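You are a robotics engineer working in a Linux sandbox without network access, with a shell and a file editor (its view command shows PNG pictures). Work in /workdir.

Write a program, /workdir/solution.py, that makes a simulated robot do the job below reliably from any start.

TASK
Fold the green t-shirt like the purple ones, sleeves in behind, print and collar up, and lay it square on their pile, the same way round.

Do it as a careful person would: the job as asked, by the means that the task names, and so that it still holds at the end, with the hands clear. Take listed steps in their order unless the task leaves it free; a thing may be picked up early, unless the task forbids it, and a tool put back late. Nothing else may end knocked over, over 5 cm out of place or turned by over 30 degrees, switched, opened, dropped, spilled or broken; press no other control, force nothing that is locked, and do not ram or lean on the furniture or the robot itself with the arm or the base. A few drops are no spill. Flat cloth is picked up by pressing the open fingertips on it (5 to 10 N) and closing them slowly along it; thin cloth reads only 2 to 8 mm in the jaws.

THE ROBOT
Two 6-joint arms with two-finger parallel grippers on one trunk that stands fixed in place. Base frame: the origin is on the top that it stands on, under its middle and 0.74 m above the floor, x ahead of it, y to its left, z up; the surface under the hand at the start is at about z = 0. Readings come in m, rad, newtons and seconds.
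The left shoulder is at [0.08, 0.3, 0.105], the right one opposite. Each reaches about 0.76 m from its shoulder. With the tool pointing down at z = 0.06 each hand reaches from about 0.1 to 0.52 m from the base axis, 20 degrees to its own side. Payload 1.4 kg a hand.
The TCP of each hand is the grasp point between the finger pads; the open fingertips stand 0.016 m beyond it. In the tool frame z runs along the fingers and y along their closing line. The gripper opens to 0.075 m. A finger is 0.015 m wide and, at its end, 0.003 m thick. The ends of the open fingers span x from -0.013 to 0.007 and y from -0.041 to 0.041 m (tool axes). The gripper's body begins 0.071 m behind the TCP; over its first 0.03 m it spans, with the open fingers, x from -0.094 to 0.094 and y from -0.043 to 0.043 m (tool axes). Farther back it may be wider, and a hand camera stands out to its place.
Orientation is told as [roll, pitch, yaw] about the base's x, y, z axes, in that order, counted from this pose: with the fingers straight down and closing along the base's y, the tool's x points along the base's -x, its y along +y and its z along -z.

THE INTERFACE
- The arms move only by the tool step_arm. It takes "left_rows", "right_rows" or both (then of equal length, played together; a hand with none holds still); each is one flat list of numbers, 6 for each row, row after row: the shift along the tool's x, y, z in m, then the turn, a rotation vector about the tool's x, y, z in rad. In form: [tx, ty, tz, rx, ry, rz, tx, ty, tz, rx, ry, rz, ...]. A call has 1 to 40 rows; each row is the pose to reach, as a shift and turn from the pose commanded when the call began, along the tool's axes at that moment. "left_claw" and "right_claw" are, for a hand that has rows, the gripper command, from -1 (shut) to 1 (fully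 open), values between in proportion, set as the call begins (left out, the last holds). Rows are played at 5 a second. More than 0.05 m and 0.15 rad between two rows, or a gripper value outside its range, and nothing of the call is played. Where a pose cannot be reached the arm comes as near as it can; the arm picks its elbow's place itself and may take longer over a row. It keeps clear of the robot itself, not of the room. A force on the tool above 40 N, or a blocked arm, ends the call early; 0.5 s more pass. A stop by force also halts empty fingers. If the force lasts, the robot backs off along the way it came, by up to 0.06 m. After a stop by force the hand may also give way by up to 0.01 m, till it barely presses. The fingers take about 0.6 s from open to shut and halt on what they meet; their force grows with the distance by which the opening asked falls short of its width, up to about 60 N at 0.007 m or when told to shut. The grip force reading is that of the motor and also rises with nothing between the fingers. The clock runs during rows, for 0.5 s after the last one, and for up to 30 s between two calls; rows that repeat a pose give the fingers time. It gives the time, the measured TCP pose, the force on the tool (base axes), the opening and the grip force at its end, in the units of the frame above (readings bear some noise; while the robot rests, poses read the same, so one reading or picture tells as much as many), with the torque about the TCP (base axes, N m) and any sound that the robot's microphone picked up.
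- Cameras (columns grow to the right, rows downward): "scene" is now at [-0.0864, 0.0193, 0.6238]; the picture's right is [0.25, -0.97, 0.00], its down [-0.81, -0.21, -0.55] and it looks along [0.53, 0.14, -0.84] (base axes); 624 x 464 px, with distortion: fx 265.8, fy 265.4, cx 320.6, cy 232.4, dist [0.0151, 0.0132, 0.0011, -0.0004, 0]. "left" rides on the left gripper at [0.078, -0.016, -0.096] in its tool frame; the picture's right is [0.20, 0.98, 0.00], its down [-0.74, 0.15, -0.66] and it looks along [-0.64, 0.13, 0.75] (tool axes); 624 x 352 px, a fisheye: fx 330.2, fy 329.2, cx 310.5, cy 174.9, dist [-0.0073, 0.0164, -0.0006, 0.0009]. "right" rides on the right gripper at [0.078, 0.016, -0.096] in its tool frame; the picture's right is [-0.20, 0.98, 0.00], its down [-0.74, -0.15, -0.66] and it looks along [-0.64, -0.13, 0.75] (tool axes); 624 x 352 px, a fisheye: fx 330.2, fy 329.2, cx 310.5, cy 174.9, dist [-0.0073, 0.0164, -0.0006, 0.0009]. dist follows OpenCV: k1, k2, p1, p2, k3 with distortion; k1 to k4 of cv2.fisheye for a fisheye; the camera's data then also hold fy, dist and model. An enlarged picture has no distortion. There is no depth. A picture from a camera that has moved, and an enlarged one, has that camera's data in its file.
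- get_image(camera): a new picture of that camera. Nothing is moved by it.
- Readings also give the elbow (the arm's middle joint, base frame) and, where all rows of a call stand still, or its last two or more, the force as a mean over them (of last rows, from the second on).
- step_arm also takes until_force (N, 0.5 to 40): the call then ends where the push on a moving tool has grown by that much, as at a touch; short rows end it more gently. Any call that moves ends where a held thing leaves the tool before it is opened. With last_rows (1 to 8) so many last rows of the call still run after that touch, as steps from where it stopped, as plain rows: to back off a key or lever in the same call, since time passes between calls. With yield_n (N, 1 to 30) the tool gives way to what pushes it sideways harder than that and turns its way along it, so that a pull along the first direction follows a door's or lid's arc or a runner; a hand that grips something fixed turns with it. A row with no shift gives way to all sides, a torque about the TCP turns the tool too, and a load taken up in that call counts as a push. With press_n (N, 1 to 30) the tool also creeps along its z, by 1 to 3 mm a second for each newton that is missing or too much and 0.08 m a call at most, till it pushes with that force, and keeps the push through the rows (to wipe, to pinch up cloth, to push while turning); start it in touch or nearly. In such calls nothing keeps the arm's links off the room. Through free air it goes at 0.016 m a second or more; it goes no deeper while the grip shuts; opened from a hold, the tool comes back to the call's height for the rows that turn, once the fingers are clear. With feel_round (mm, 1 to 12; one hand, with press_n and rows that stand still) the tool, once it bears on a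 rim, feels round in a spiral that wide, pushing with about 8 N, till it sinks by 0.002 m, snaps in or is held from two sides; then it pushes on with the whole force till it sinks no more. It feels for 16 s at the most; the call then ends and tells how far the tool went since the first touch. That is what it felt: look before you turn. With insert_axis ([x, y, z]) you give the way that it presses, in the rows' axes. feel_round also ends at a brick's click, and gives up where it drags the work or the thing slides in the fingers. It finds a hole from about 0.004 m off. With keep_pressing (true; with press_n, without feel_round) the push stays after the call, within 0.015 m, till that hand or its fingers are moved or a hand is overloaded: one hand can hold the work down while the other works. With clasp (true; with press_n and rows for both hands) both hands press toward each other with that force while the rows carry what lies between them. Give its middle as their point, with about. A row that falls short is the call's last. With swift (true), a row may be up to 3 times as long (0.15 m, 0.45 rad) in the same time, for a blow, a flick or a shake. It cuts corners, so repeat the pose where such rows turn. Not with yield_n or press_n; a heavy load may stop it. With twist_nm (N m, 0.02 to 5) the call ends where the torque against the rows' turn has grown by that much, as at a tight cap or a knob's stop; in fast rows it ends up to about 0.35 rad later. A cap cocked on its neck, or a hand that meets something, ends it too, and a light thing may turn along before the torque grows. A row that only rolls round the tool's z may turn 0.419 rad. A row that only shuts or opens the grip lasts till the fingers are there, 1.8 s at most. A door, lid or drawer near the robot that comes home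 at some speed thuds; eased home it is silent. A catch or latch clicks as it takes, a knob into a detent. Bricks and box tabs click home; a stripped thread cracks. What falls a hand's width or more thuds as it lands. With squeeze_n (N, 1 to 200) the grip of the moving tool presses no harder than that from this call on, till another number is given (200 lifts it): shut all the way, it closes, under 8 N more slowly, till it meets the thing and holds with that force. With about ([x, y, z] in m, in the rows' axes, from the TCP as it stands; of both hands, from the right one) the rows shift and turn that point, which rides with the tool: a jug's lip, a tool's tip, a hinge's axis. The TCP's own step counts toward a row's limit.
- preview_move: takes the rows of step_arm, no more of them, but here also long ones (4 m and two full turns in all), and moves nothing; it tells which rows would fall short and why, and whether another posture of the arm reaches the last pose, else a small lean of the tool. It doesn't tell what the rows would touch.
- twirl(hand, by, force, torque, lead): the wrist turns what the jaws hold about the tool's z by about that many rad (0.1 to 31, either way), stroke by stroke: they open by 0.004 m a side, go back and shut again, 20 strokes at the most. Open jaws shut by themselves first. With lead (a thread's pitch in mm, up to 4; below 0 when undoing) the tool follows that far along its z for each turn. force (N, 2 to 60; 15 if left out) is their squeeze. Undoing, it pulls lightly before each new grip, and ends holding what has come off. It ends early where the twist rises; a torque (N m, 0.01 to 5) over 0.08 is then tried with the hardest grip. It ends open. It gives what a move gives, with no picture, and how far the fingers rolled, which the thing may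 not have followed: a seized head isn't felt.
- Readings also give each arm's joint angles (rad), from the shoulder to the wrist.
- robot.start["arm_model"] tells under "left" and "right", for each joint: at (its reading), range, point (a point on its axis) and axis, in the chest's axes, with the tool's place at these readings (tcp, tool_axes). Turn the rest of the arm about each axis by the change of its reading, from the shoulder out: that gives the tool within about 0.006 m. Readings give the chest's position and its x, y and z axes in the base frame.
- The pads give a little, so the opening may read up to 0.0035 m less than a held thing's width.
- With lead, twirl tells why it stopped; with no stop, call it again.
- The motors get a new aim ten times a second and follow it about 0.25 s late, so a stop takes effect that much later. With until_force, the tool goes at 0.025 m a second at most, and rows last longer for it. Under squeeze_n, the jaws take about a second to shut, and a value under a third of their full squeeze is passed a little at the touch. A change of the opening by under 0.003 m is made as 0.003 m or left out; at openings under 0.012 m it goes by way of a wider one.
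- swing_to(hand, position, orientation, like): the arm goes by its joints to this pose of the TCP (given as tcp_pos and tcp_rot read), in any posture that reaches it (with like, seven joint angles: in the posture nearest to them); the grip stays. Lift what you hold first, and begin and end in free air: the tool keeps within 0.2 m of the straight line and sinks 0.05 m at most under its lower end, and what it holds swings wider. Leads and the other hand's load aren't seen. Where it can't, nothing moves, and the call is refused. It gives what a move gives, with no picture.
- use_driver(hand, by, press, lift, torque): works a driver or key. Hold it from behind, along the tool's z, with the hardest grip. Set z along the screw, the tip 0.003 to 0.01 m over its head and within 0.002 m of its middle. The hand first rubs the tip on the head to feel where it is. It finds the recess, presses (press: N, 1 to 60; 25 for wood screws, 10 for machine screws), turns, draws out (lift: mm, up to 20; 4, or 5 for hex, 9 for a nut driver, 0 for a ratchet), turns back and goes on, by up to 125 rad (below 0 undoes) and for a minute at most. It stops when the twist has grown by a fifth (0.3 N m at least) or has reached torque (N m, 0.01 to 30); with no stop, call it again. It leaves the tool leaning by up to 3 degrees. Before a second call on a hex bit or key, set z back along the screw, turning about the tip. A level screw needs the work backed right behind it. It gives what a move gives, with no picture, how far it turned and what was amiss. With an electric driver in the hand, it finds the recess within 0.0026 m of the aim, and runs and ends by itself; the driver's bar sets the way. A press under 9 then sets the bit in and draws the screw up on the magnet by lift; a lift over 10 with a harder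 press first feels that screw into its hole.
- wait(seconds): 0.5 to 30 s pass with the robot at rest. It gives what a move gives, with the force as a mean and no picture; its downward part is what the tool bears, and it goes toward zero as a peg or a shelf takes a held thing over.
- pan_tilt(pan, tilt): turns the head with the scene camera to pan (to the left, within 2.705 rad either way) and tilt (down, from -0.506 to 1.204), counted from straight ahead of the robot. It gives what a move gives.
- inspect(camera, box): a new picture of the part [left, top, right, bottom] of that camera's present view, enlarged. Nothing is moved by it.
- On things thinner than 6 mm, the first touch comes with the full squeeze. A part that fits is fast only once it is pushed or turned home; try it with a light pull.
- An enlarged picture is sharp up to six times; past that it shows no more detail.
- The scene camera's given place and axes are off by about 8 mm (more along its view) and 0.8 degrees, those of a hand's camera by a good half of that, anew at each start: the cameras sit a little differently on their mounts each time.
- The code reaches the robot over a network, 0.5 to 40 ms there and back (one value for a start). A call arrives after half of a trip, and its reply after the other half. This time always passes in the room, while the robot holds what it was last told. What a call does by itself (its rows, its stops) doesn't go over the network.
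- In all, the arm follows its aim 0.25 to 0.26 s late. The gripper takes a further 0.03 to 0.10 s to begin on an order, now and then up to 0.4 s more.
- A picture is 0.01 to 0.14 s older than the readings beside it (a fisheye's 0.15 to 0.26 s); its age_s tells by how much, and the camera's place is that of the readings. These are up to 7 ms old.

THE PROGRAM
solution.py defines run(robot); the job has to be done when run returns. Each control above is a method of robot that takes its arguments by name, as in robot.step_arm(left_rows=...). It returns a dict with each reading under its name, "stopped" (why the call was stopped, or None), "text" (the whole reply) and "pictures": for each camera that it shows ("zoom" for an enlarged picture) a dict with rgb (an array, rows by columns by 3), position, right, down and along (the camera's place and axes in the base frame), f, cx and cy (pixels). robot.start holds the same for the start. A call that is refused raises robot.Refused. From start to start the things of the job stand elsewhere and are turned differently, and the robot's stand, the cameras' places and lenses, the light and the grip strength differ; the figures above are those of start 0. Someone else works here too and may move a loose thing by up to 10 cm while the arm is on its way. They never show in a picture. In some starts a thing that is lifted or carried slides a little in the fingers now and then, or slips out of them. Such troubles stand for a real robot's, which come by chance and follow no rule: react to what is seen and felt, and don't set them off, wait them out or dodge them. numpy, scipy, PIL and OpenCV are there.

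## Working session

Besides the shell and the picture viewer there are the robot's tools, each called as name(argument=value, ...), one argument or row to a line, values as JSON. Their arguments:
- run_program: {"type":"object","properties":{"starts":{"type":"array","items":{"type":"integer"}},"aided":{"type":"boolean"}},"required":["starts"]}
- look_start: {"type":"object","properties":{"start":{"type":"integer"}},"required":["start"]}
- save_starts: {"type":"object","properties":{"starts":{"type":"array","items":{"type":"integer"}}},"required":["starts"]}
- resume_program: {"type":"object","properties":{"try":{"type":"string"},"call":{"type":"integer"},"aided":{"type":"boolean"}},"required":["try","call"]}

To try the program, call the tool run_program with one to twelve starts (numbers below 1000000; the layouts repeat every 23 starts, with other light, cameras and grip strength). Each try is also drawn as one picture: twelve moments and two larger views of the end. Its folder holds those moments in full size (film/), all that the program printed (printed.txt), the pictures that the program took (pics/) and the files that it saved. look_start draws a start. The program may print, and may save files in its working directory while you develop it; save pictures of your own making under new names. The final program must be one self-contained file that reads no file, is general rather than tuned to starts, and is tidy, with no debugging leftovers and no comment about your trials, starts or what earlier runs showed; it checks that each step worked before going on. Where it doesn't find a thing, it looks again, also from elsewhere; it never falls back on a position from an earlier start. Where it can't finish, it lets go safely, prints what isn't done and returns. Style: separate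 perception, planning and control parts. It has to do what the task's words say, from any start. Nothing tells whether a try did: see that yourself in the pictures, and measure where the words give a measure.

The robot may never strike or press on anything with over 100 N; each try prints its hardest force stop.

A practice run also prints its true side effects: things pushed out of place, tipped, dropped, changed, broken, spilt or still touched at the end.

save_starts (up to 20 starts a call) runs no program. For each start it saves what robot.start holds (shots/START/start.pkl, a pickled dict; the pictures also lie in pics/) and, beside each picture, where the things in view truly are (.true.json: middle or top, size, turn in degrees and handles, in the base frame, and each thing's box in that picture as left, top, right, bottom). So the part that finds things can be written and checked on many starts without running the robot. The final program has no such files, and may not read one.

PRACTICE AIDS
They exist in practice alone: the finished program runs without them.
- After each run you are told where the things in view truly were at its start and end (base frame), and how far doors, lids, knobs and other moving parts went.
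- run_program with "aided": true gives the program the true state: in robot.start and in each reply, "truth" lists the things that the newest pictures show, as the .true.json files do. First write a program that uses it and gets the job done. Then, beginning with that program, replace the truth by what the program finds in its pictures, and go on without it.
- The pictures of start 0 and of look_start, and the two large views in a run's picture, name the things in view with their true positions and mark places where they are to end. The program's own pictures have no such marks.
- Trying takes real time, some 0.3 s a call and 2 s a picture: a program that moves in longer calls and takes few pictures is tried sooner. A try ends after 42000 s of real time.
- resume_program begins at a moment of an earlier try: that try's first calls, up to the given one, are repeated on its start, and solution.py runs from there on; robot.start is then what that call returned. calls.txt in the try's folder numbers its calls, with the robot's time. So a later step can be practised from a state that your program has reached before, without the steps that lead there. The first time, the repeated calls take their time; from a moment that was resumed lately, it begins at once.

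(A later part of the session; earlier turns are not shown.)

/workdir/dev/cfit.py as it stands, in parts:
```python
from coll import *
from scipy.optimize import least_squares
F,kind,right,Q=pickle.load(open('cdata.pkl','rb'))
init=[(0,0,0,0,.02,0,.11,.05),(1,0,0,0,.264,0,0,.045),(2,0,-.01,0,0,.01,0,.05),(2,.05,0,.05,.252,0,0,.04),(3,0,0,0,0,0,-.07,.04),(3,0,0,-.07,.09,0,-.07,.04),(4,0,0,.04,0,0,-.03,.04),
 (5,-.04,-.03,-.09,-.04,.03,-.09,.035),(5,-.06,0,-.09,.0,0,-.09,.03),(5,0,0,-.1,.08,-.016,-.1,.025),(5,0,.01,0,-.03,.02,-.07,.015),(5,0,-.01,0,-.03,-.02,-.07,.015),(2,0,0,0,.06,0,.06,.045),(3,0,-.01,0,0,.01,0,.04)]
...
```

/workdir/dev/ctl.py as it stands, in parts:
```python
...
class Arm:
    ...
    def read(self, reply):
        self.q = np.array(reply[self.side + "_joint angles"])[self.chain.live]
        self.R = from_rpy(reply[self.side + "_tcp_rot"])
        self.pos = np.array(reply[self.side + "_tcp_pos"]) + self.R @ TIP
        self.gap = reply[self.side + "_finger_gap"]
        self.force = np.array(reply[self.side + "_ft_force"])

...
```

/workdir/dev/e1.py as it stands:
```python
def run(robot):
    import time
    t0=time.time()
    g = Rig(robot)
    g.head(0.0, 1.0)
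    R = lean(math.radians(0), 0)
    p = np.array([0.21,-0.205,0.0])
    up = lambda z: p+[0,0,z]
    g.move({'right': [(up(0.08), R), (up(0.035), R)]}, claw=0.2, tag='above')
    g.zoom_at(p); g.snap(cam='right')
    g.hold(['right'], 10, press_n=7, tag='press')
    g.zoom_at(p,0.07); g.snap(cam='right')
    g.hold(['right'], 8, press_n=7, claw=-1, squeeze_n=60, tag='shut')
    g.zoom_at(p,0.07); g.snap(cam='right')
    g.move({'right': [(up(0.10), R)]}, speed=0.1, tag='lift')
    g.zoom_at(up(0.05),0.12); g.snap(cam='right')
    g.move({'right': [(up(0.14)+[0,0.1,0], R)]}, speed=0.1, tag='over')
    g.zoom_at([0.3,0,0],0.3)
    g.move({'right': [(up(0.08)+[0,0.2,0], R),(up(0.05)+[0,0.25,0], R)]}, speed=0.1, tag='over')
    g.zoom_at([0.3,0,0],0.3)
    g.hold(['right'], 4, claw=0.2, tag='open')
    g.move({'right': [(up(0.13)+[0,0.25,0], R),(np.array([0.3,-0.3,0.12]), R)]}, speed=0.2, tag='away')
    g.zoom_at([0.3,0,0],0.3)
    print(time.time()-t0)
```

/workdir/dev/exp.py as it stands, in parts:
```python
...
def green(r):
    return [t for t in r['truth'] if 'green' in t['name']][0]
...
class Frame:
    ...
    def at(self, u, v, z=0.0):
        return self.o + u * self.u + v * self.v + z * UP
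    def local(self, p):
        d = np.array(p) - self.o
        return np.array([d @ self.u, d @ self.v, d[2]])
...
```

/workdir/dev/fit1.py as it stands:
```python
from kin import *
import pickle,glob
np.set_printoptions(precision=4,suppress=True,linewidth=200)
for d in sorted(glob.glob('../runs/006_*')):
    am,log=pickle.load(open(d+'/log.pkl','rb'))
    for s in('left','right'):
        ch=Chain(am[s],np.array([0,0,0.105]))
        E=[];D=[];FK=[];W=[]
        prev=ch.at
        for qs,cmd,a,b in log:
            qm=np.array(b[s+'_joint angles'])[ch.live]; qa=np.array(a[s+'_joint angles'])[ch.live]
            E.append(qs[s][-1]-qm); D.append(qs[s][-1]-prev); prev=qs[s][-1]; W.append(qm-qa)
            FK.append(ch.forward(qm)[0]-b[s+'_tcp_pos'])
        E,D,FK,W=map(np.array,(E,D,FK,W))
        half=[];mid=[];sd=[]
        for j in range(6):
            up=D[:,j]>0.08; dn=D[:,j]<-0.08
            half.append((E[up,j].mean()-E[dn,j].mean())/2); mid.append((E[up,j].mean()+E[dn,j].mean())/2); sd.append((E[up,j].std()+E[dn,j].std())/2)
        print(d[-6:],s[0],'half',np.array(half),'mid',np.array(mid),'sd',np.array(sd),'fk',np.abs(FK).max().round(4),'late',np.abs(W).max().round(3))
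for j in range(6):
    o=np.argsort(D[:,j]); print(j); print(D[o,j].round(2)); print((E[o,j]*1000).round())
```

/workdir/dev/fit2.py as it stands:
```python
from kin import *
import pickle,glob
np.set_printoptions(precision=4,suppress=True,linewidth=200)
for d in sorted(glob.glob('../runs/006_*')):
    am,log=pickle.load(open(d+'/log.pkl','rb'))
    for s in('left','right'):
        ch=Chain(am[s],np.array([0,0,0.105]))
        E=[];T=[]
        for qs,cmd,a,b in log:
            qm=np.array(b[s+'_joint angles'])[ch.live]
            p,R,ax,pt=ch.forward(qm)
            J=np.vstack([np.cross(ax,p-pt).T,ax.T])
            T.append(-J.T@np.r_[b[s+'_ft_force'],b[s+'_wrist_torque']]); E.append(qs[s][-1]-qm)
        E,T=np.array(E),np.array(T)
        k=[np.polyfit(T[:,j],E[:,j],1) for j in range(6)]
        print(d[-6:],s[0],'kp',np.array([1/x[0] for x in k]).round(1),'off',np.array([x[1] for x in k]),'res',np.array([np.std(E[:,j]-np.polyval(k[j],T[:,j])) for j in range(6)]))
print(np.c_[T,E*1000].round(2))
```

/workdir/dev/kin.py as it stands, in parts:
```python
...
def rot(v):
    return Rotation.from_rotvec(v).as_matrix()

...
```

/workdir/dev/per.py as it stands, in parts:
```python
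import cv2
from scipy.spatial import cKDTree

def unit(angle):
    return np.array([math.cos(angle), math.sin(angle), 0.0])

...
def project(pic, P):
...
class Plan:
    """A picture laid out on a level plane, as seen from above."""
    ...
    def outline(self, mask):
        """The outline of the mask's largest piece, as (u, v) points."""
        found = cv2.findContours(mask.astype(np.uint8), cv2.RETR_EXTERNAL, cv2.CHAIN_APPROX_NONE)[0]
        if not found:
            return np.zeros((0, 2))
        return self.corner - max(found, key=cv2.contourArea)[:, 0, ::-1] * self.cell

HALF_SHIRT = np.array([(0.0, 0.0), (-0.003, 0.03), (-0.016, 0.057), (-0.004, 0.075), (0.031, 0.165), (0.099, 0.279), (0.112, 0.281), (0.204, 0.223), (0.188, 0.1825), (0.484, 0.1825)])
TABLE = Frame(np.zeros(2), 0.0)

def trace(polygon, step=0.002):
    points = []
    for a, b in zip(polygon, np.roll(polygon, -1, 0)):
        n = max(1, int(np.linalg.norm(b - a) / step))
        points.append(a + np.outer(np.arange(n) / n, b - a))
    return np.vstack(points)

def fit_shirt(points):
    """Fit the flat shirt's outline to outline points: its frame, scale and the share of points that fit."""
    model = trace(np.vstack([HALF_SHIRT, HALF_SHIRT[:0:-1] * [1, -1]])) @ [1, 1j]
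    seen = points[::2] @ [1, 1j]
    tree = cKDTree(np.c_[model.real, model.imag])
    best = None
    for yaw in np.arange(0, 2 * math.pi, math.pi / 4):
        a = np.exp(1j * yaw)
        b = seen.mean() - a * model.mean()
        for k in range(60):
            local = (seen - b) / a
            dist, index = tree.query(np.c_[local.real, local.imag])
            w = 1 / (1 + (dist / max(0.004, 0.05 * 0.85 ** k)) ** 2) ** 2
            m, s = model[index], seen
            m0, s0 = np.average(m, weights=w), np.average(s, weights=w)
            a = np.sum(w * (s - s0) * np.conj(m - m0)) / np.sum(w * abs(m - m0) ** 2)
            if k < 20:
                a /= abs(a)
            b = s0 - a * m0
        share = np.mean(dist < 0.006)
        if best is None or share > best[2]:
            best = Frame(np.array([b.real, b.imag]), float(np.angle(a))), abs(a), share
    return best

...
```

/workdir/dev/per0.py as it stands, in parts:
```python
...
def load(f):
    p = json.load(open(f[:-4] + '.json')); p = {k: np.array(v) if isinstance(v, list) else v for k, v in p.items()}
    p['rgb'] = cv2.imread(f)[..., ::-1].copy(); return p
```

View /workdir/runs/013_start6/film.png

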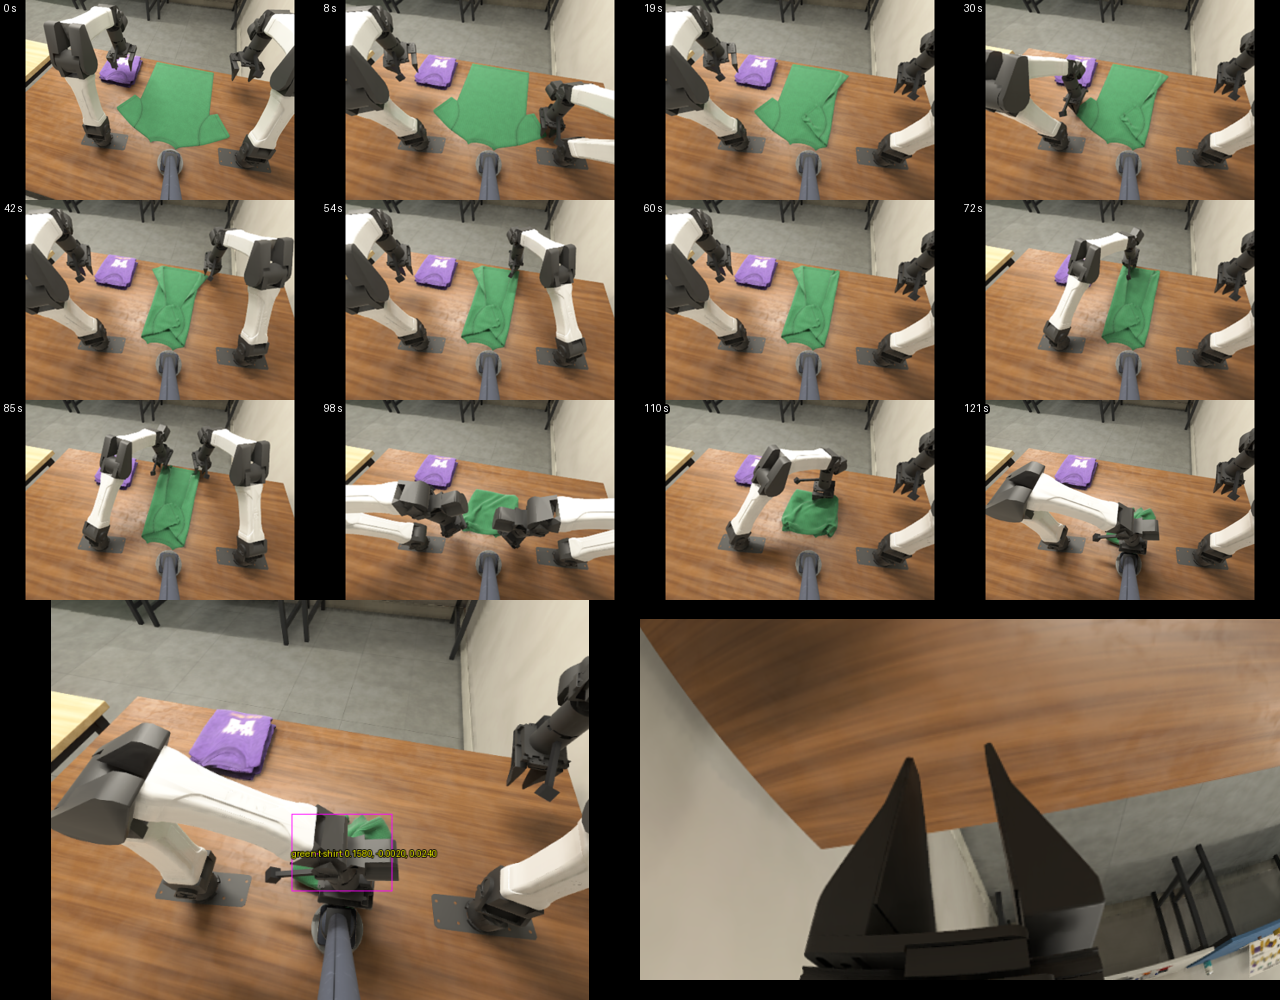

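```bash
cd /workdir/runs; for d in 013_start*; do echo -n "$d: "; grep -h "^corner\|PINCH" $d/log.txt | sed 's/corner \(.\)[a-z]* off/\1/; s/PINCH [a-z]* [a-z]* gap/G/; s/moved [0-9-]*//g; s/\. / /g; s/\.\]/]/' | tr '\n' ' ' | tr -s ' '; echo; done; sed -n 1,32p 013_start6/log.txt | cut -c1-170
```

```text
013_start0: r [-6 -9] r [ 7 -5] G 0.0000 
013_start1: r [ 9 -22] r [-3 16] G 0.0016 l [ 5 10] l [-2 2] G 0.0021 r [-15 -4] r [14 -3] G 0.0018 l [6 5] l [2 3] G 0.0000 
013_start11: r [ 3 -8] r [ 2 -2] G 0.0021 l [-14 4] l [16 7] G 0.0013 r [-12 -1] r [14 -4] G 0.0021 l [-40 2] l [30 35] G 0.0000 
013_start12: r [ 3 -8] r [-0 -5] G 0.0022 l [5 0] l [-1 6] G 0.0022 r [ 1 -2] r [ 5 -1] G 0.0022 l [ 9 -1] l [-2 0] G 0.0000 
013_start2: r [ 4 -9] 
013_start3: r [-7 -6] r [10 -7] G 0.0018 l [2 6] l [6 5] G 0.0018 r [-22 4] r [22 -8] G 0.0022 l [-7 5] l [13 1] G 0.0018 l [ 1 -2] r [4 8] l [-3 0] r [-6 -4] G 0.0032 right gap 0.0025 
013_start4: r [ 9 -25] r [-3 15] G 0.0013 l [-11 1] l [16 6] G 0.0016 r [-27 -1] r [18 -8] G 0.0018 l [-13 1] l [14 5] G 0.0022 l [ -4 -12] r [-23 -2] l [16 2] r [22 -1] G 0.0036 right gap 0.0037 
013_start5: r [-3 -2] r [ 3 -8] G 0.0015 l [-3 9] 
013_start6: r [ 3 -5] r [ 0 -5] G 0.0019 l [-4 5] l [6 5] G 0.0019 r [-9 2] r [ 9 -5] G 0.0021 l [6 6] l [0 4] G 0.0020 l [-8 3] r [16 8] l [5 2] r [-20 -0] G 0.0022 right gap 0.0034 l [-10 1] l [ 1 -0] G 0.0054 
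013_start7: r [ 0 -3] r [ 2 -7] G 0.0014 l [3 9] l [3 5] G 0.0022 r [-11 -1] r [10 -3] G 0.0022 l [-2 -0] l [4 3] G 0.0000 
013_start8: r [ 2 -5] r [ 0 -7] G 0.0020 l [2 4] l [0 7] G 0.0016 r [-28 -2] r [ 5 -20] G 0.0000 
013_start9: r [ 2 -5] r [ 1 -5] G 0.0018 l [1 3] l [3 3] G 0.0022 r [-9 -1] r [ 8 -5] G 0.0022 l [-14 5] l [7 6] G 0.0000 
park t=1.4  | l [0.337  0.3968 0.1457] lead [-16, -13, 32, -47, -22, -26] F [5.6, 1.3, 4.8] gap 0.0750 | r [ 0.3256 -0.3778  0.1219] lead [-7, -17, 21, -42, -14, -21] F [
      err l [-3.  -3.2  5.7] 0deg r [-4.4  2.2  1.9] 1deg
LOOK start own [[0.484, 0.183], [0.483, -0.183], [0.096, -0.275], [0.096, 0.275]] neck [0. 0.] top 0.007
6 {'gap': 0.036, 'D': 0.03, 'slack': 0.004, 'power': 1.4, 'sweep': 0.0, 'hD': 0.028, 'over': 0.0, 'high': 0.0, 'bu': 0.02, 'bD': 0.03, 'bgap': 0.04, 'byaw': 0.3, 'drag': 
choose right [ 0.15  -0.238  0.   ] d 0.00 tilt -0.08
sleeve above t=4.9  | r [ 0.1395 -0.2414  0.0306] lead [4, 2, 17, -55, -18, 17] F [0.7, -1.6, 2.2] gap 0.0360
      err r [-10.   -3.6   0.6] 3deg
corner right off [ 3. -5.]
sleeve corr t=5.8  | r [ 0.1525 -0.2427  0.0223] lead [-10, 1, 19, -22, -16, -20] F [0.0, 1.8, 4.1] gap 0.0360
      err r [-0.4  0.5  0.3] 0deg
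sleeve down t=7.1  | r [ 0.1495 -0.2436  0.0028] lead [-7, 9, 26, -42, -16, -13] F [-2.1, 2.4, 10.2] gap 0.0360
      err r [-3.4 -0.4  1.8] 2deg
sleeve push t=8.2  | r [ 0.1496 -0.2448  0.0025] lead [-1, 14, 33, -51, 27, -6] F [-3.0, 0.4, 13.5] gap 0.0359
corner right off [ 0. -5.]
sleeve shut t=9.6  | r [ 0.1485 -0.2335  0.0028] lead [5, 16, 36, -69, 18, 16] F [0.2, -6.1, 15.5] gap 0.0019
PINCH sleeve right gap 0.0019 moved 11
sleeve t=14.2  | r [0.1887 0.054  0.0122] lead [11, 27, 16, -20, 19, 18] F [1.3, -0.5, 4.2] gap 0.0019
      err r [ 1.7 -1.   1.4] 0deg
 open t=15.1  | r [0.1889 0.0548 0.0107] lead [11, 23, 15, -15, 19, 15] F [1.8, 0.4, 3.7] gap 0.0299
 up t=16.6  | r [0.1921 0.0579 0.0871] lead [6, -26, -24, 44, 14, 10] F [1.7, -0.5, -4.2] gap 0.0299
      err r [ 3.2  3.2 -3.6] 1deg
park t=19.4  | r [ 0.3284 -0.38    0.1163] lead [-7, 20, -26, -14, -28, -44] F [-6.4, 2.7, -5.0] gap 0.0299
      err r [-1.6 -0.  -3.7] 2deg
LOOK sleeve right own [[0.479, 0.18], [0.457, -0.181], [0.114, 0.023], [0.093, 0.268]] neck [ 0.    -0.008] top 0.024
choose left [0.215 0.276 0.   ] d 0.00 tilt -0.16
sleeve above t=21.4  | l [0.203  0.2781 0.0313] lead [7, 11, 12, -60, -17, 12] F [0.0, 2.7, 2.5] gap 0.0360
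      err l [-12.3   1.7   1.3] 3deg
corner left off [-4.  5.]
sleeve corr t=22.2  | l [0.2082 0.2799 0.023 ] lead [-13, -15, 12, -28, -3, -21] F [6.4, -2.6, 2.0] gap 0.0360
      err l [-3.5 -1.8  1. ] 0deg
sleeve down t=23.5  | l [0.2065 0.281  0.0038] lead [-13, 20, 20, -47, 7, -14] F [0.8, -3.4, 9.1] gap 0.0360
      err l [-5.2 -0.8  2.8] 1deg
```

```bash
cd /workdir/runs; for d in 013_start{1,12,7,9,3,4,6}; do echo "$d: "; grep -h "^hem down\|^hem push\|^hem shut\|^choose.*\[ \?0\.[45]" $d/log.txt | sed 's/lead \[[^]]*\]//; s/t=[0-9.]*//' | head -8 | tr -s ' ' | cut -c1-110; done
```

```text
013_start1: 
choose right [ 0.543 -0.119 0. ] d 0.00 tilt 0.32
hem down | r [ 0.5246 -0.1242 0.0078] F [12.5, 5.2, 4.5] gap 0.0355
hem push | r [ 0.5245 -0.1243 0.0052] F [9.5, 3.8, 11.5] gap 0.0356
hem down | r [ 0.5401 -0.1257 0.0067] F [3.0, 1.5, 7.4] gap 0.0355
hem push | r [ 0.539 -0.126 0.0055] F [0.5, -0.8, 8.2] gap 0.0356
hem shut | r [ 0.5364 -0.1185 0.0054] F [-8.1, -5.3, 7.4] gap 0.0018
choose right [ 0.559 -0.038 0.011] d 0.00 tilt 0.48
choose left [0.53 0.192 0. ] d 0.00 tilt 0.32
013_start12: 
choose right [ 0.528 -0.164 0. ] d 0.00 tilt 0.32
hem down | r [ 0.5266 -0.165 0.0064] F [0.9, 0.6, 6.4] gap 0.0360
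hem push | r [ 0.5257 -0.1645 0.0054] F [5.2, 1.5, 9.1] gap 0.0360
hem shut | r [ 0.5224 -0.1558 0.0055] F [-5.6, -3.3, 8.1] gap 0.0022
choose right [ 0.55 -0.076 0.012] d 0.00 tilt 0.40
choose left [0.514 0.156 0. ] d 0.00 tilt 0.32
hem down | l [0.5184 0.1553 0.008 ] F [1.0, -0.4, 7.3] gap 0.0360
hem push | l [0.5165 0.1538 0.0064] F [1.8, 0.1, 9.2] gap 0.0360
013_start7: 
choose right [ 0.52 -0.162 0. ] d 0.00 tilt 0.32
hem down | r [ 0.5032 -0.1624 0.0067] F [4.3, 0.1, 4.3] gap 0.0360
hem push | r [ 0.5015 -0.1625 0.0051] F [1.3, -0.4, 6.2] gap 0.0360
hem down | r [ 0.5147 -0.1666 0.0073] F [1.6, 0.7, 5.4] gap 0.0360
hem push | r [ 0.5125 -0.1654 0.0054] F [4.4, 1.0, 6.6] gap 0.0360
hem shut | r [ 0.5095 -0.158 0.0051] F [-5.5, -3.8, 6.6] gap 0.0022
choose right [ 0.534 -0.063 0.011] d 0.00 tilt 0.32
choose left [0.526 0.163 0. ] d 0.00 tilt 0.32
013_start9: 
choose right [ 0.524 -0.16 0. ] d 0.00 tilt 0.32
hem down | r [ 0.5157 -0.1603 0.0035] F [10.9, 2.9, 3.5] gap 0.0360
hem push | r [ 0.515 -0.1605 0.0019] F [3.4, -0.8, 7.4] gap 0.0360
hem down | r [ 0.5217 -0.165 0.0036] F [0.8, 0.7, 3.5] gap 0.0360
hem push | r [ 0.5212 -0.1651 0.0017] F [-1.5, 1.0, 7.0] gap 0.0360
hem shut | r [ 0.52 -0.156 0.0021] F [-9.6, -4.2, 8.0] gap 0.0022
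choose right [ 0.546 -0.089 0.008] d 0.00 tilt 0.32
choose left [0.502 0.164 0. ] d 0.00 tilt 0.32
013_start3: 
choose right [ 0.492 -0.18 0. ] d 0.00 tilt 0.32
hem down | r [ 0.4656 -0.1779 0.0047] F [0.6, -1.1, 6.4] gap 0.0356
hem push | r [ 0.4664 -0.1779 0.004 ] F [1.1, -0.8, 8.6] gap 0.0356
hem down | r [ 0.4916 -0.1821 0.0054] F [-0.2, 1.1, 4.0] gap 0.0356
hem push | r [ 0.4906 -0.1822 0.0042] F [6.1, 2.2, 10.9] gap 0.0356
hem shut | r [ 0.4896 -0.1718 0.0043] F [-8.2, -4.5, 7.6] gap 0.0022
choose right [ 0.52 -0.087 0.01 ] d 0.00 tilt 0.32
choose left [0.531 0.146 0. ] d 0.00 tilt 0.32
013_start4: 
choose right [ 0.513 -0.204 0. ] d 0.00 tilt 0.32
hem down | r [ 0.486 -0.2056 0.0056] F [5.7, -0.1, 2.6] gap 0.0362
hem push | r [ 4.812e-01 -2.073e-01 -4.000e-04] F [0.1, 0.5, 8.8] gap 0.0360
hem down | r [ 0.5035 -0.2118 0.0023] F [0.1, 0.8, 3.6] gap 0.0362
hem push | r [ 0.5011 -0.2128 -0.0007] F [2.0, 1.2, 11.0] gap 0.0361
hem shut | r [ 0.5004 -0.205 -0.0009] F [-0.7, -3.1, 11.4] gap 0.0018
choose right [ 0.533 -0.091 0.005] d 0.00 tilt 0.32
choose left [0.529 0.121 0. ] d 0.00 tilt 0.32
013_start6: 
choose right [ 0.506 -0.187 0. ] d 0.00 tilt 0.32
hem down | r [ 0.4951 -0.1868 0.0072] F [9.1, 2.0, 5.0] gap 0.0359
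hem push | r [ 0.4949 -0.188 0.0052] F [2.5, 0.4, 8.7] gap 0.0360
hem down | r [ 0.5061 -0.1897 0.0062] F [2.2, 1.2, 6.8] gap 0.0359
hem push | r [ 0.5048 -0.1899 0.0047] F [3.3, 1.0, 9.4] gap 0.0359
hem shut | r [ 0.503 -0.178 0.0046] F [-8.8, -3.9, 9.0] gap 0.0021
choose right [ 0.53 -0.102 0.011] d 0.00 tilt 0.32
choose left [0.532 0.134 0. ] d 0.00 tilt 0.32
```

```bash
cd /workdir/dev; mkdir -p old; mv e1.py e2.py e3.py e4.py e5.py e6.py e7.py exp.py ctl0.py v1.py v2.py v3.py a1.py fit1.py fit2.py tv2.py old/ 2>/dev/null; cp per.py old/per_013.py; cp ctl.py old/ctl_013.py
python3 - <<'E'
s=open('per.py').read()
s=s.replace("from scipy.spatial import cKDTree\n","from scipy.optimize import least_squares\nfrom scipy.spatial import cKDTree\n")
s=s.replace('''        return self.corner - max(found, key=cv2.contourArea)[:, 0, ::-1] * self.cell
''','''        return self.corner - max(found, key=cv2.contourArea)[:, 0, ::-1] * self.cell

    def tip(self, azimuth, around, radius):
        """The point, a little inside the green cloth near a place, that lies farthest toward an azimuth."""
        depth = cv2.distanceTransform(self.green.astype(np.uint8), cv2.DIST_L2, 5) * self.cell
        points = np.stack([self.U, self.V], -1)[(depth > 0.004) & (np.hypot(self.U - around[0], self.V - around[1]) < radius)]
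        if len(points) < 50:
            return None
        reach = points @ unit(azimuth)[:2]
        tip = points[reach > reach.max() - 0.002].mean(axis=0)
        return np.r_[tip, 0.0] if np.linalg.norm(tip - around[:2]) < radius - 0.005 else None
''')
s=s.replace('''def fit_shirt(points):''','''SHIRT = np.vstack([HALF_SHIRT, HALF_SHIRT[:0:-1] * [1, -1]])

def fit_shirt(points):''').replace("trace(np.vstack([HALF_SHIRT, HALF_SHIRT[:0:-1] * [1, -1]]))","trace(SHIRT)")
s+='''
class Box(Frame):
    """The rectangle that fits an outline, with its origin in the middle and turned least from a yaw."""
    def __init__(self, outline, yaw):
        centre, size, angle = cv2.minAreaRect((outline * 1000).astype(np.float32))
        quarters = round((yaw - math.radians(angle)) / (math.pi / 2))
        guess = np.r_[np.r_[centre, np.roll(size, quarters)] / 1000, math.radians(angle) + quarters * math.pi / 2]
        beyond = lambda x: (np.abs(Frame(x, x[4]).local(outline)) - x[2:4] / 2).max(axis=1)
        x = least_squares(beyond, guess, loss="soft_l1", f_scale=0.003).x
        super().__init__(x, x[4])
        self.length, self.width = x[2:4]
        self.outline, self.beyond = outline, beyond(x)

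class SceneCamera:
    """The head camera, with the error of its mount worked out from the shirt's shape and from what the hands touch."""
    AREA = ((-0.05, 0.7), (-0.45, 0.62))
    SPREAD = np.array([0.008, 0.008, 0.012, 0.012, 0.012, 0.012])

    def __init__(self, robot):
        self.robot = robot
        robot.pan_tilt(pan=0.1, tilt=1.0)
        self.view = robot.get_image(camera="scene")["pictures"]["scene"]
        self.centre = np.asarray(self.view["position"], float)
        self.error = np.zeros(6)
        self.touched = []

    def picture(self, area=((0.0, 0.66), (-0.36, 0.56))):
        px = project(self.view, np.array([[x, y, 0] for x in area[0] for y in area[1]]))
        px = np.clip(px, 0, np.array(self.view["rgb"].shape[1::-1]) - 1)
        pic = self.robot.inspect(camera="scene", box=[int(v) for v in np.r_[px.min(axis=0), px.max(axis=0)]])
        self.reply = pic
        pic = pic["pictures"]["zoom"]
        axes = {k: rot(self.error[3:]) @ pic[k] for k in ("right", "down", "along")}
        return dict(pic, position=pic["position"] + self.error[:3], **axes)

    def rays(self, points, z):
        points = np.atleast_2d(points)[:, :2]
        return (np.c_[points, np.full(len(points), z)] - self.centre - self.error[:3]) @ rot(self.error[3:])

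    def land(self, rays, z, error):
        centre, rays = self.centre + error[:3], rays @ rot(error[3:]).T
        return (centre + rays * ((z - centre[2]) / rays[:, 2:]))[:, :2]

    def learn_shape(self, outline, frame, scale):
        self.tree = cKDTree(trace(SHIRT, 0.0003))
        points = outline[::8]
        self.shape = self.rays(points[self.tree.query(frame.local(points) / scale)[0] < 0.008], CLOTH), frame
        self.refit()

    def learn_point(self, seen, touched, spread):
        self.touched.append((self.rays(seen, CLOTH), touched[:2], spread))
        self.refit()

    def refit(self):
        rays, frame = self.shape
        def misfit(x):
            shape = self.tree.query(Frame(x[6:], x[8]).local(self.land(rays, CLOTH, x[:6])))[0] / 0.005
            touches = [(self.land(ray, CLOTH, x[:6])[0] - point) / spread for ray, point, spread in self.touched]
            return np.concatenate([x[:6] / self.SPREAD, shape] + touches)
        self.error = least_squares(misfit, np.r_[np.zeros(6), frame.o[:2], frame.yaw], max_nfev=30).x[:6]

CLOTH = 0.003
PILE_TOP = 0.042

def footprint(pic, colour, low, high):
    """The outline of a flat thing whose sides stand between two heights."""
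    plans = [Plan(pic, TABLE, *SceneCamera.AREA, z=z) for z in (low, high)]
    return plans[0].outline(getattr(plans[0], colour) & getattr(plans[1], colour))
'''
open('per.py','w').write(s)
E
cat > t1.py <<'E'
import pickle,json,time
exec(open('kin.py').read()); exec(open('per.py').read())
np.set_printoptions(suppress=True,precision=1,linewidth=160)
for k in range(23):
    st=pickle.load(open(f'../shots/{k}/start.pkl','rb')); T=json.load(open(f'../shots/{k}/pics/000_scene.true.json'))['things']
    class R:
        def pan_tilt(s,**a): pass
        def get_image(s,**a): return dict(pictures=dict(scene=st['pictures']['scene'],zoom=st['pictures']['scene']))
        inspect=get_image
    e=SceneCamera(R()); t=[x for x in T if 'green' in x['name']][0]; c=np.array(t['own_corners'])
    def fit():
        P=Plan(e.picture(),TABLE,*e.AREA); o=P.outline(P.green); F,s,sh=fit_shirt(o); return P,o,F,s,sh
    err=lambda F,s:np.r_[F.o[:2]-t['neck'][:2],F.at(.484*s,0)[:2]-c[:2,:2].mean(0)]*1000
    P,o,F,s,sh=fit(); a=err(F,s); t0=time.time(); e.learn_shape(o,F,s); dt=time.time()-t0; P,o,F,s2,sh=fit(); b=err(F,s2)
    n=np.array(t['neck']); h=c[:2].mean(0); TF=Frame(n,math.atan2(*(h-n)[1::-1]))
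    for sg in(-1,1):
        e.learn_point(F.at(.1*s2,sg*.275*s2),TF.at(.1,sg*.275),0.004); P,o,F,s2,sh=fit()
    print(k,a,b,err(F,s2),'%.3f %.3f %.2f %.2fs'%(s,s2,sh,dt))
E
python3 t1.py
```

```text
0 [ 5.6 -4.7 -5.2  1.3] [6.4 1.  6.6 5. ] [ 0.6 -0.4  0.6  1.5] 0.977 1.000 1.00 0.04s
1 [ 0.1  1.6 -2.9  0.1] [-1.8 -2.3 -1.6 -2.8] [-0.2 -0.2  0.2 -0.3] 0.993 1.000 1.00 0.03s
2 [ 5.9 -4.7 -0.1 -2.4] [ 2.5 -3.5  2.6 -2. ] [ 0.4 -0.8  0.6  0.8] 0.987 1.000 1.00 0.07s
3 [-4.   7.1 -4.4 12.2] [-4.5  9.  -3.6 13.4] [-0.3  0.1  0.2  1.7] 0.997 1.000 1.00 0.02s
4 [-8.2  3.1 -1.4  0.8] [-12.    3.1 -11.8   1.3] [-1.2  0.4 -0.9 -0.6] 1.014 1.001 1.00 0.04s
5 [-1.2  3.6 -3.6 11.6] [-0.4  7.1  0.1 13.8] [-0.1 -0.1  0.3  2.5] 0.994 1.000 1.00 0.05s
6 [-0.5 -2.7 -1.7 -2.4] [-2.3 -0.2 -1.9 -0.6] [-0.2  0.   0.1 -0.1] 0.997 1.000 1.00 0.04s
7 [ 3.6  9.  -1.6 16.8] [ 2.2  7.6  2.6 15.6] [ 0.2 -0.3  0.7  3.1] 0.988 1.000 1.00 0.04s
8 [ -3.1  -8.2 -14.3  -8.7] [ 3.2 -6.3  3.5 -8.7] [ 0.4 -0.2  0.9 -1.2] 0.975 0.999 1.00 0.03s
9 [  2.2  -5.6  -4.1 -11.4] [  5.6  -8.2   5.9 -13.1] [ 0.5 -0.5  1.  -1.7] 0.986 1.000 1.00 0.03s
10 [ 21.9 112.2  36.6   0.4] [ 22.4 112.4  37.2   0.3] [-38.  285.4 -20.5 169.8] 0.999 1.005 0.20 0.02s
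11 [9.1 5.6 3.  1.2] [ 7.3 -3.2  7.8 -4.9] [ 0.7 -0.3  0.9 -0.4] 0.986 1.000 1.00 0.03s
12 [ 8.6 -5.5 13.7 -5.1] [-0.6 -7.8 -0.4 -7.6] [-0.1 -0.8  0.1 -0.2] 1.010 1.000 1.00 0.03s
13 [ 9.4 -6.6 13.4 -3. ] [-3.1 -6.2 -3.2 -2. ] [-0.4 -0.7 -0.6  0.9] 1.008 1.000 1.00 0.03s
14 [10.   5.   4.4  0.5] [ 4.  -0.2  4.3 -3.5] [ 0.6  0.1  0.7 -0.9] 0.988 1.000 1.00 0.03s
15 [  1.1  -5.3 -10.2   2. ] [3.4 3.7 4.3 8.7] [ 0.4 -0.2  1.1  2.1] 0.975 1.000 1.00 0.04s
16 [  7.7  -1.8   3.3 -13.7] [  7.2  -5.3   7.3 -16.1] [ 0.8  0.3  1.3 -3.6] 0.991 1.000 1.00 0.04s
17 [19.5 -2.3 15.9 -2.6] [12.  -9.2 11.7 -6. ] [ 1.2 -0.7  1.   0.5] 0.993 1.000 1.00 0.05s
18 [11.  20.   9.  24.1] [ 8.3 11.4  9.2 17.7] [0.9 0.4 1.4 2.7] 0.994 1.000 1.00 0.04s
19 [  1.2 -17.3  14.1 -21. ] [ -9.  -11.7  -8.8 -15.6] [-1.  -0.9 -0.7 -1.6] 1.026 1.000 1.00 0.04s
20 [ -1.   -9.9 -10.9  -4.1] [-0.3  1.3  0.5  2.7] [ 0.  -0.2  0.7  0.8] 0.977 1.000 1.00 0.04s
21 [ 2.5 -0.8 -1.8 -6.3] [-0.8 -5.7 -0.4 -9.7] [-0.2 -0.1  0.2 -1.7] 0.990 1.000 1.00 0.04s
22 [ -1.   -5.1 -13.4 -14.8] [  6.5  -4.3   7.5 -14.4] [ 0.7  0.5  1.4 -3.5] 0.972 1.000 1.00 0.04s
```

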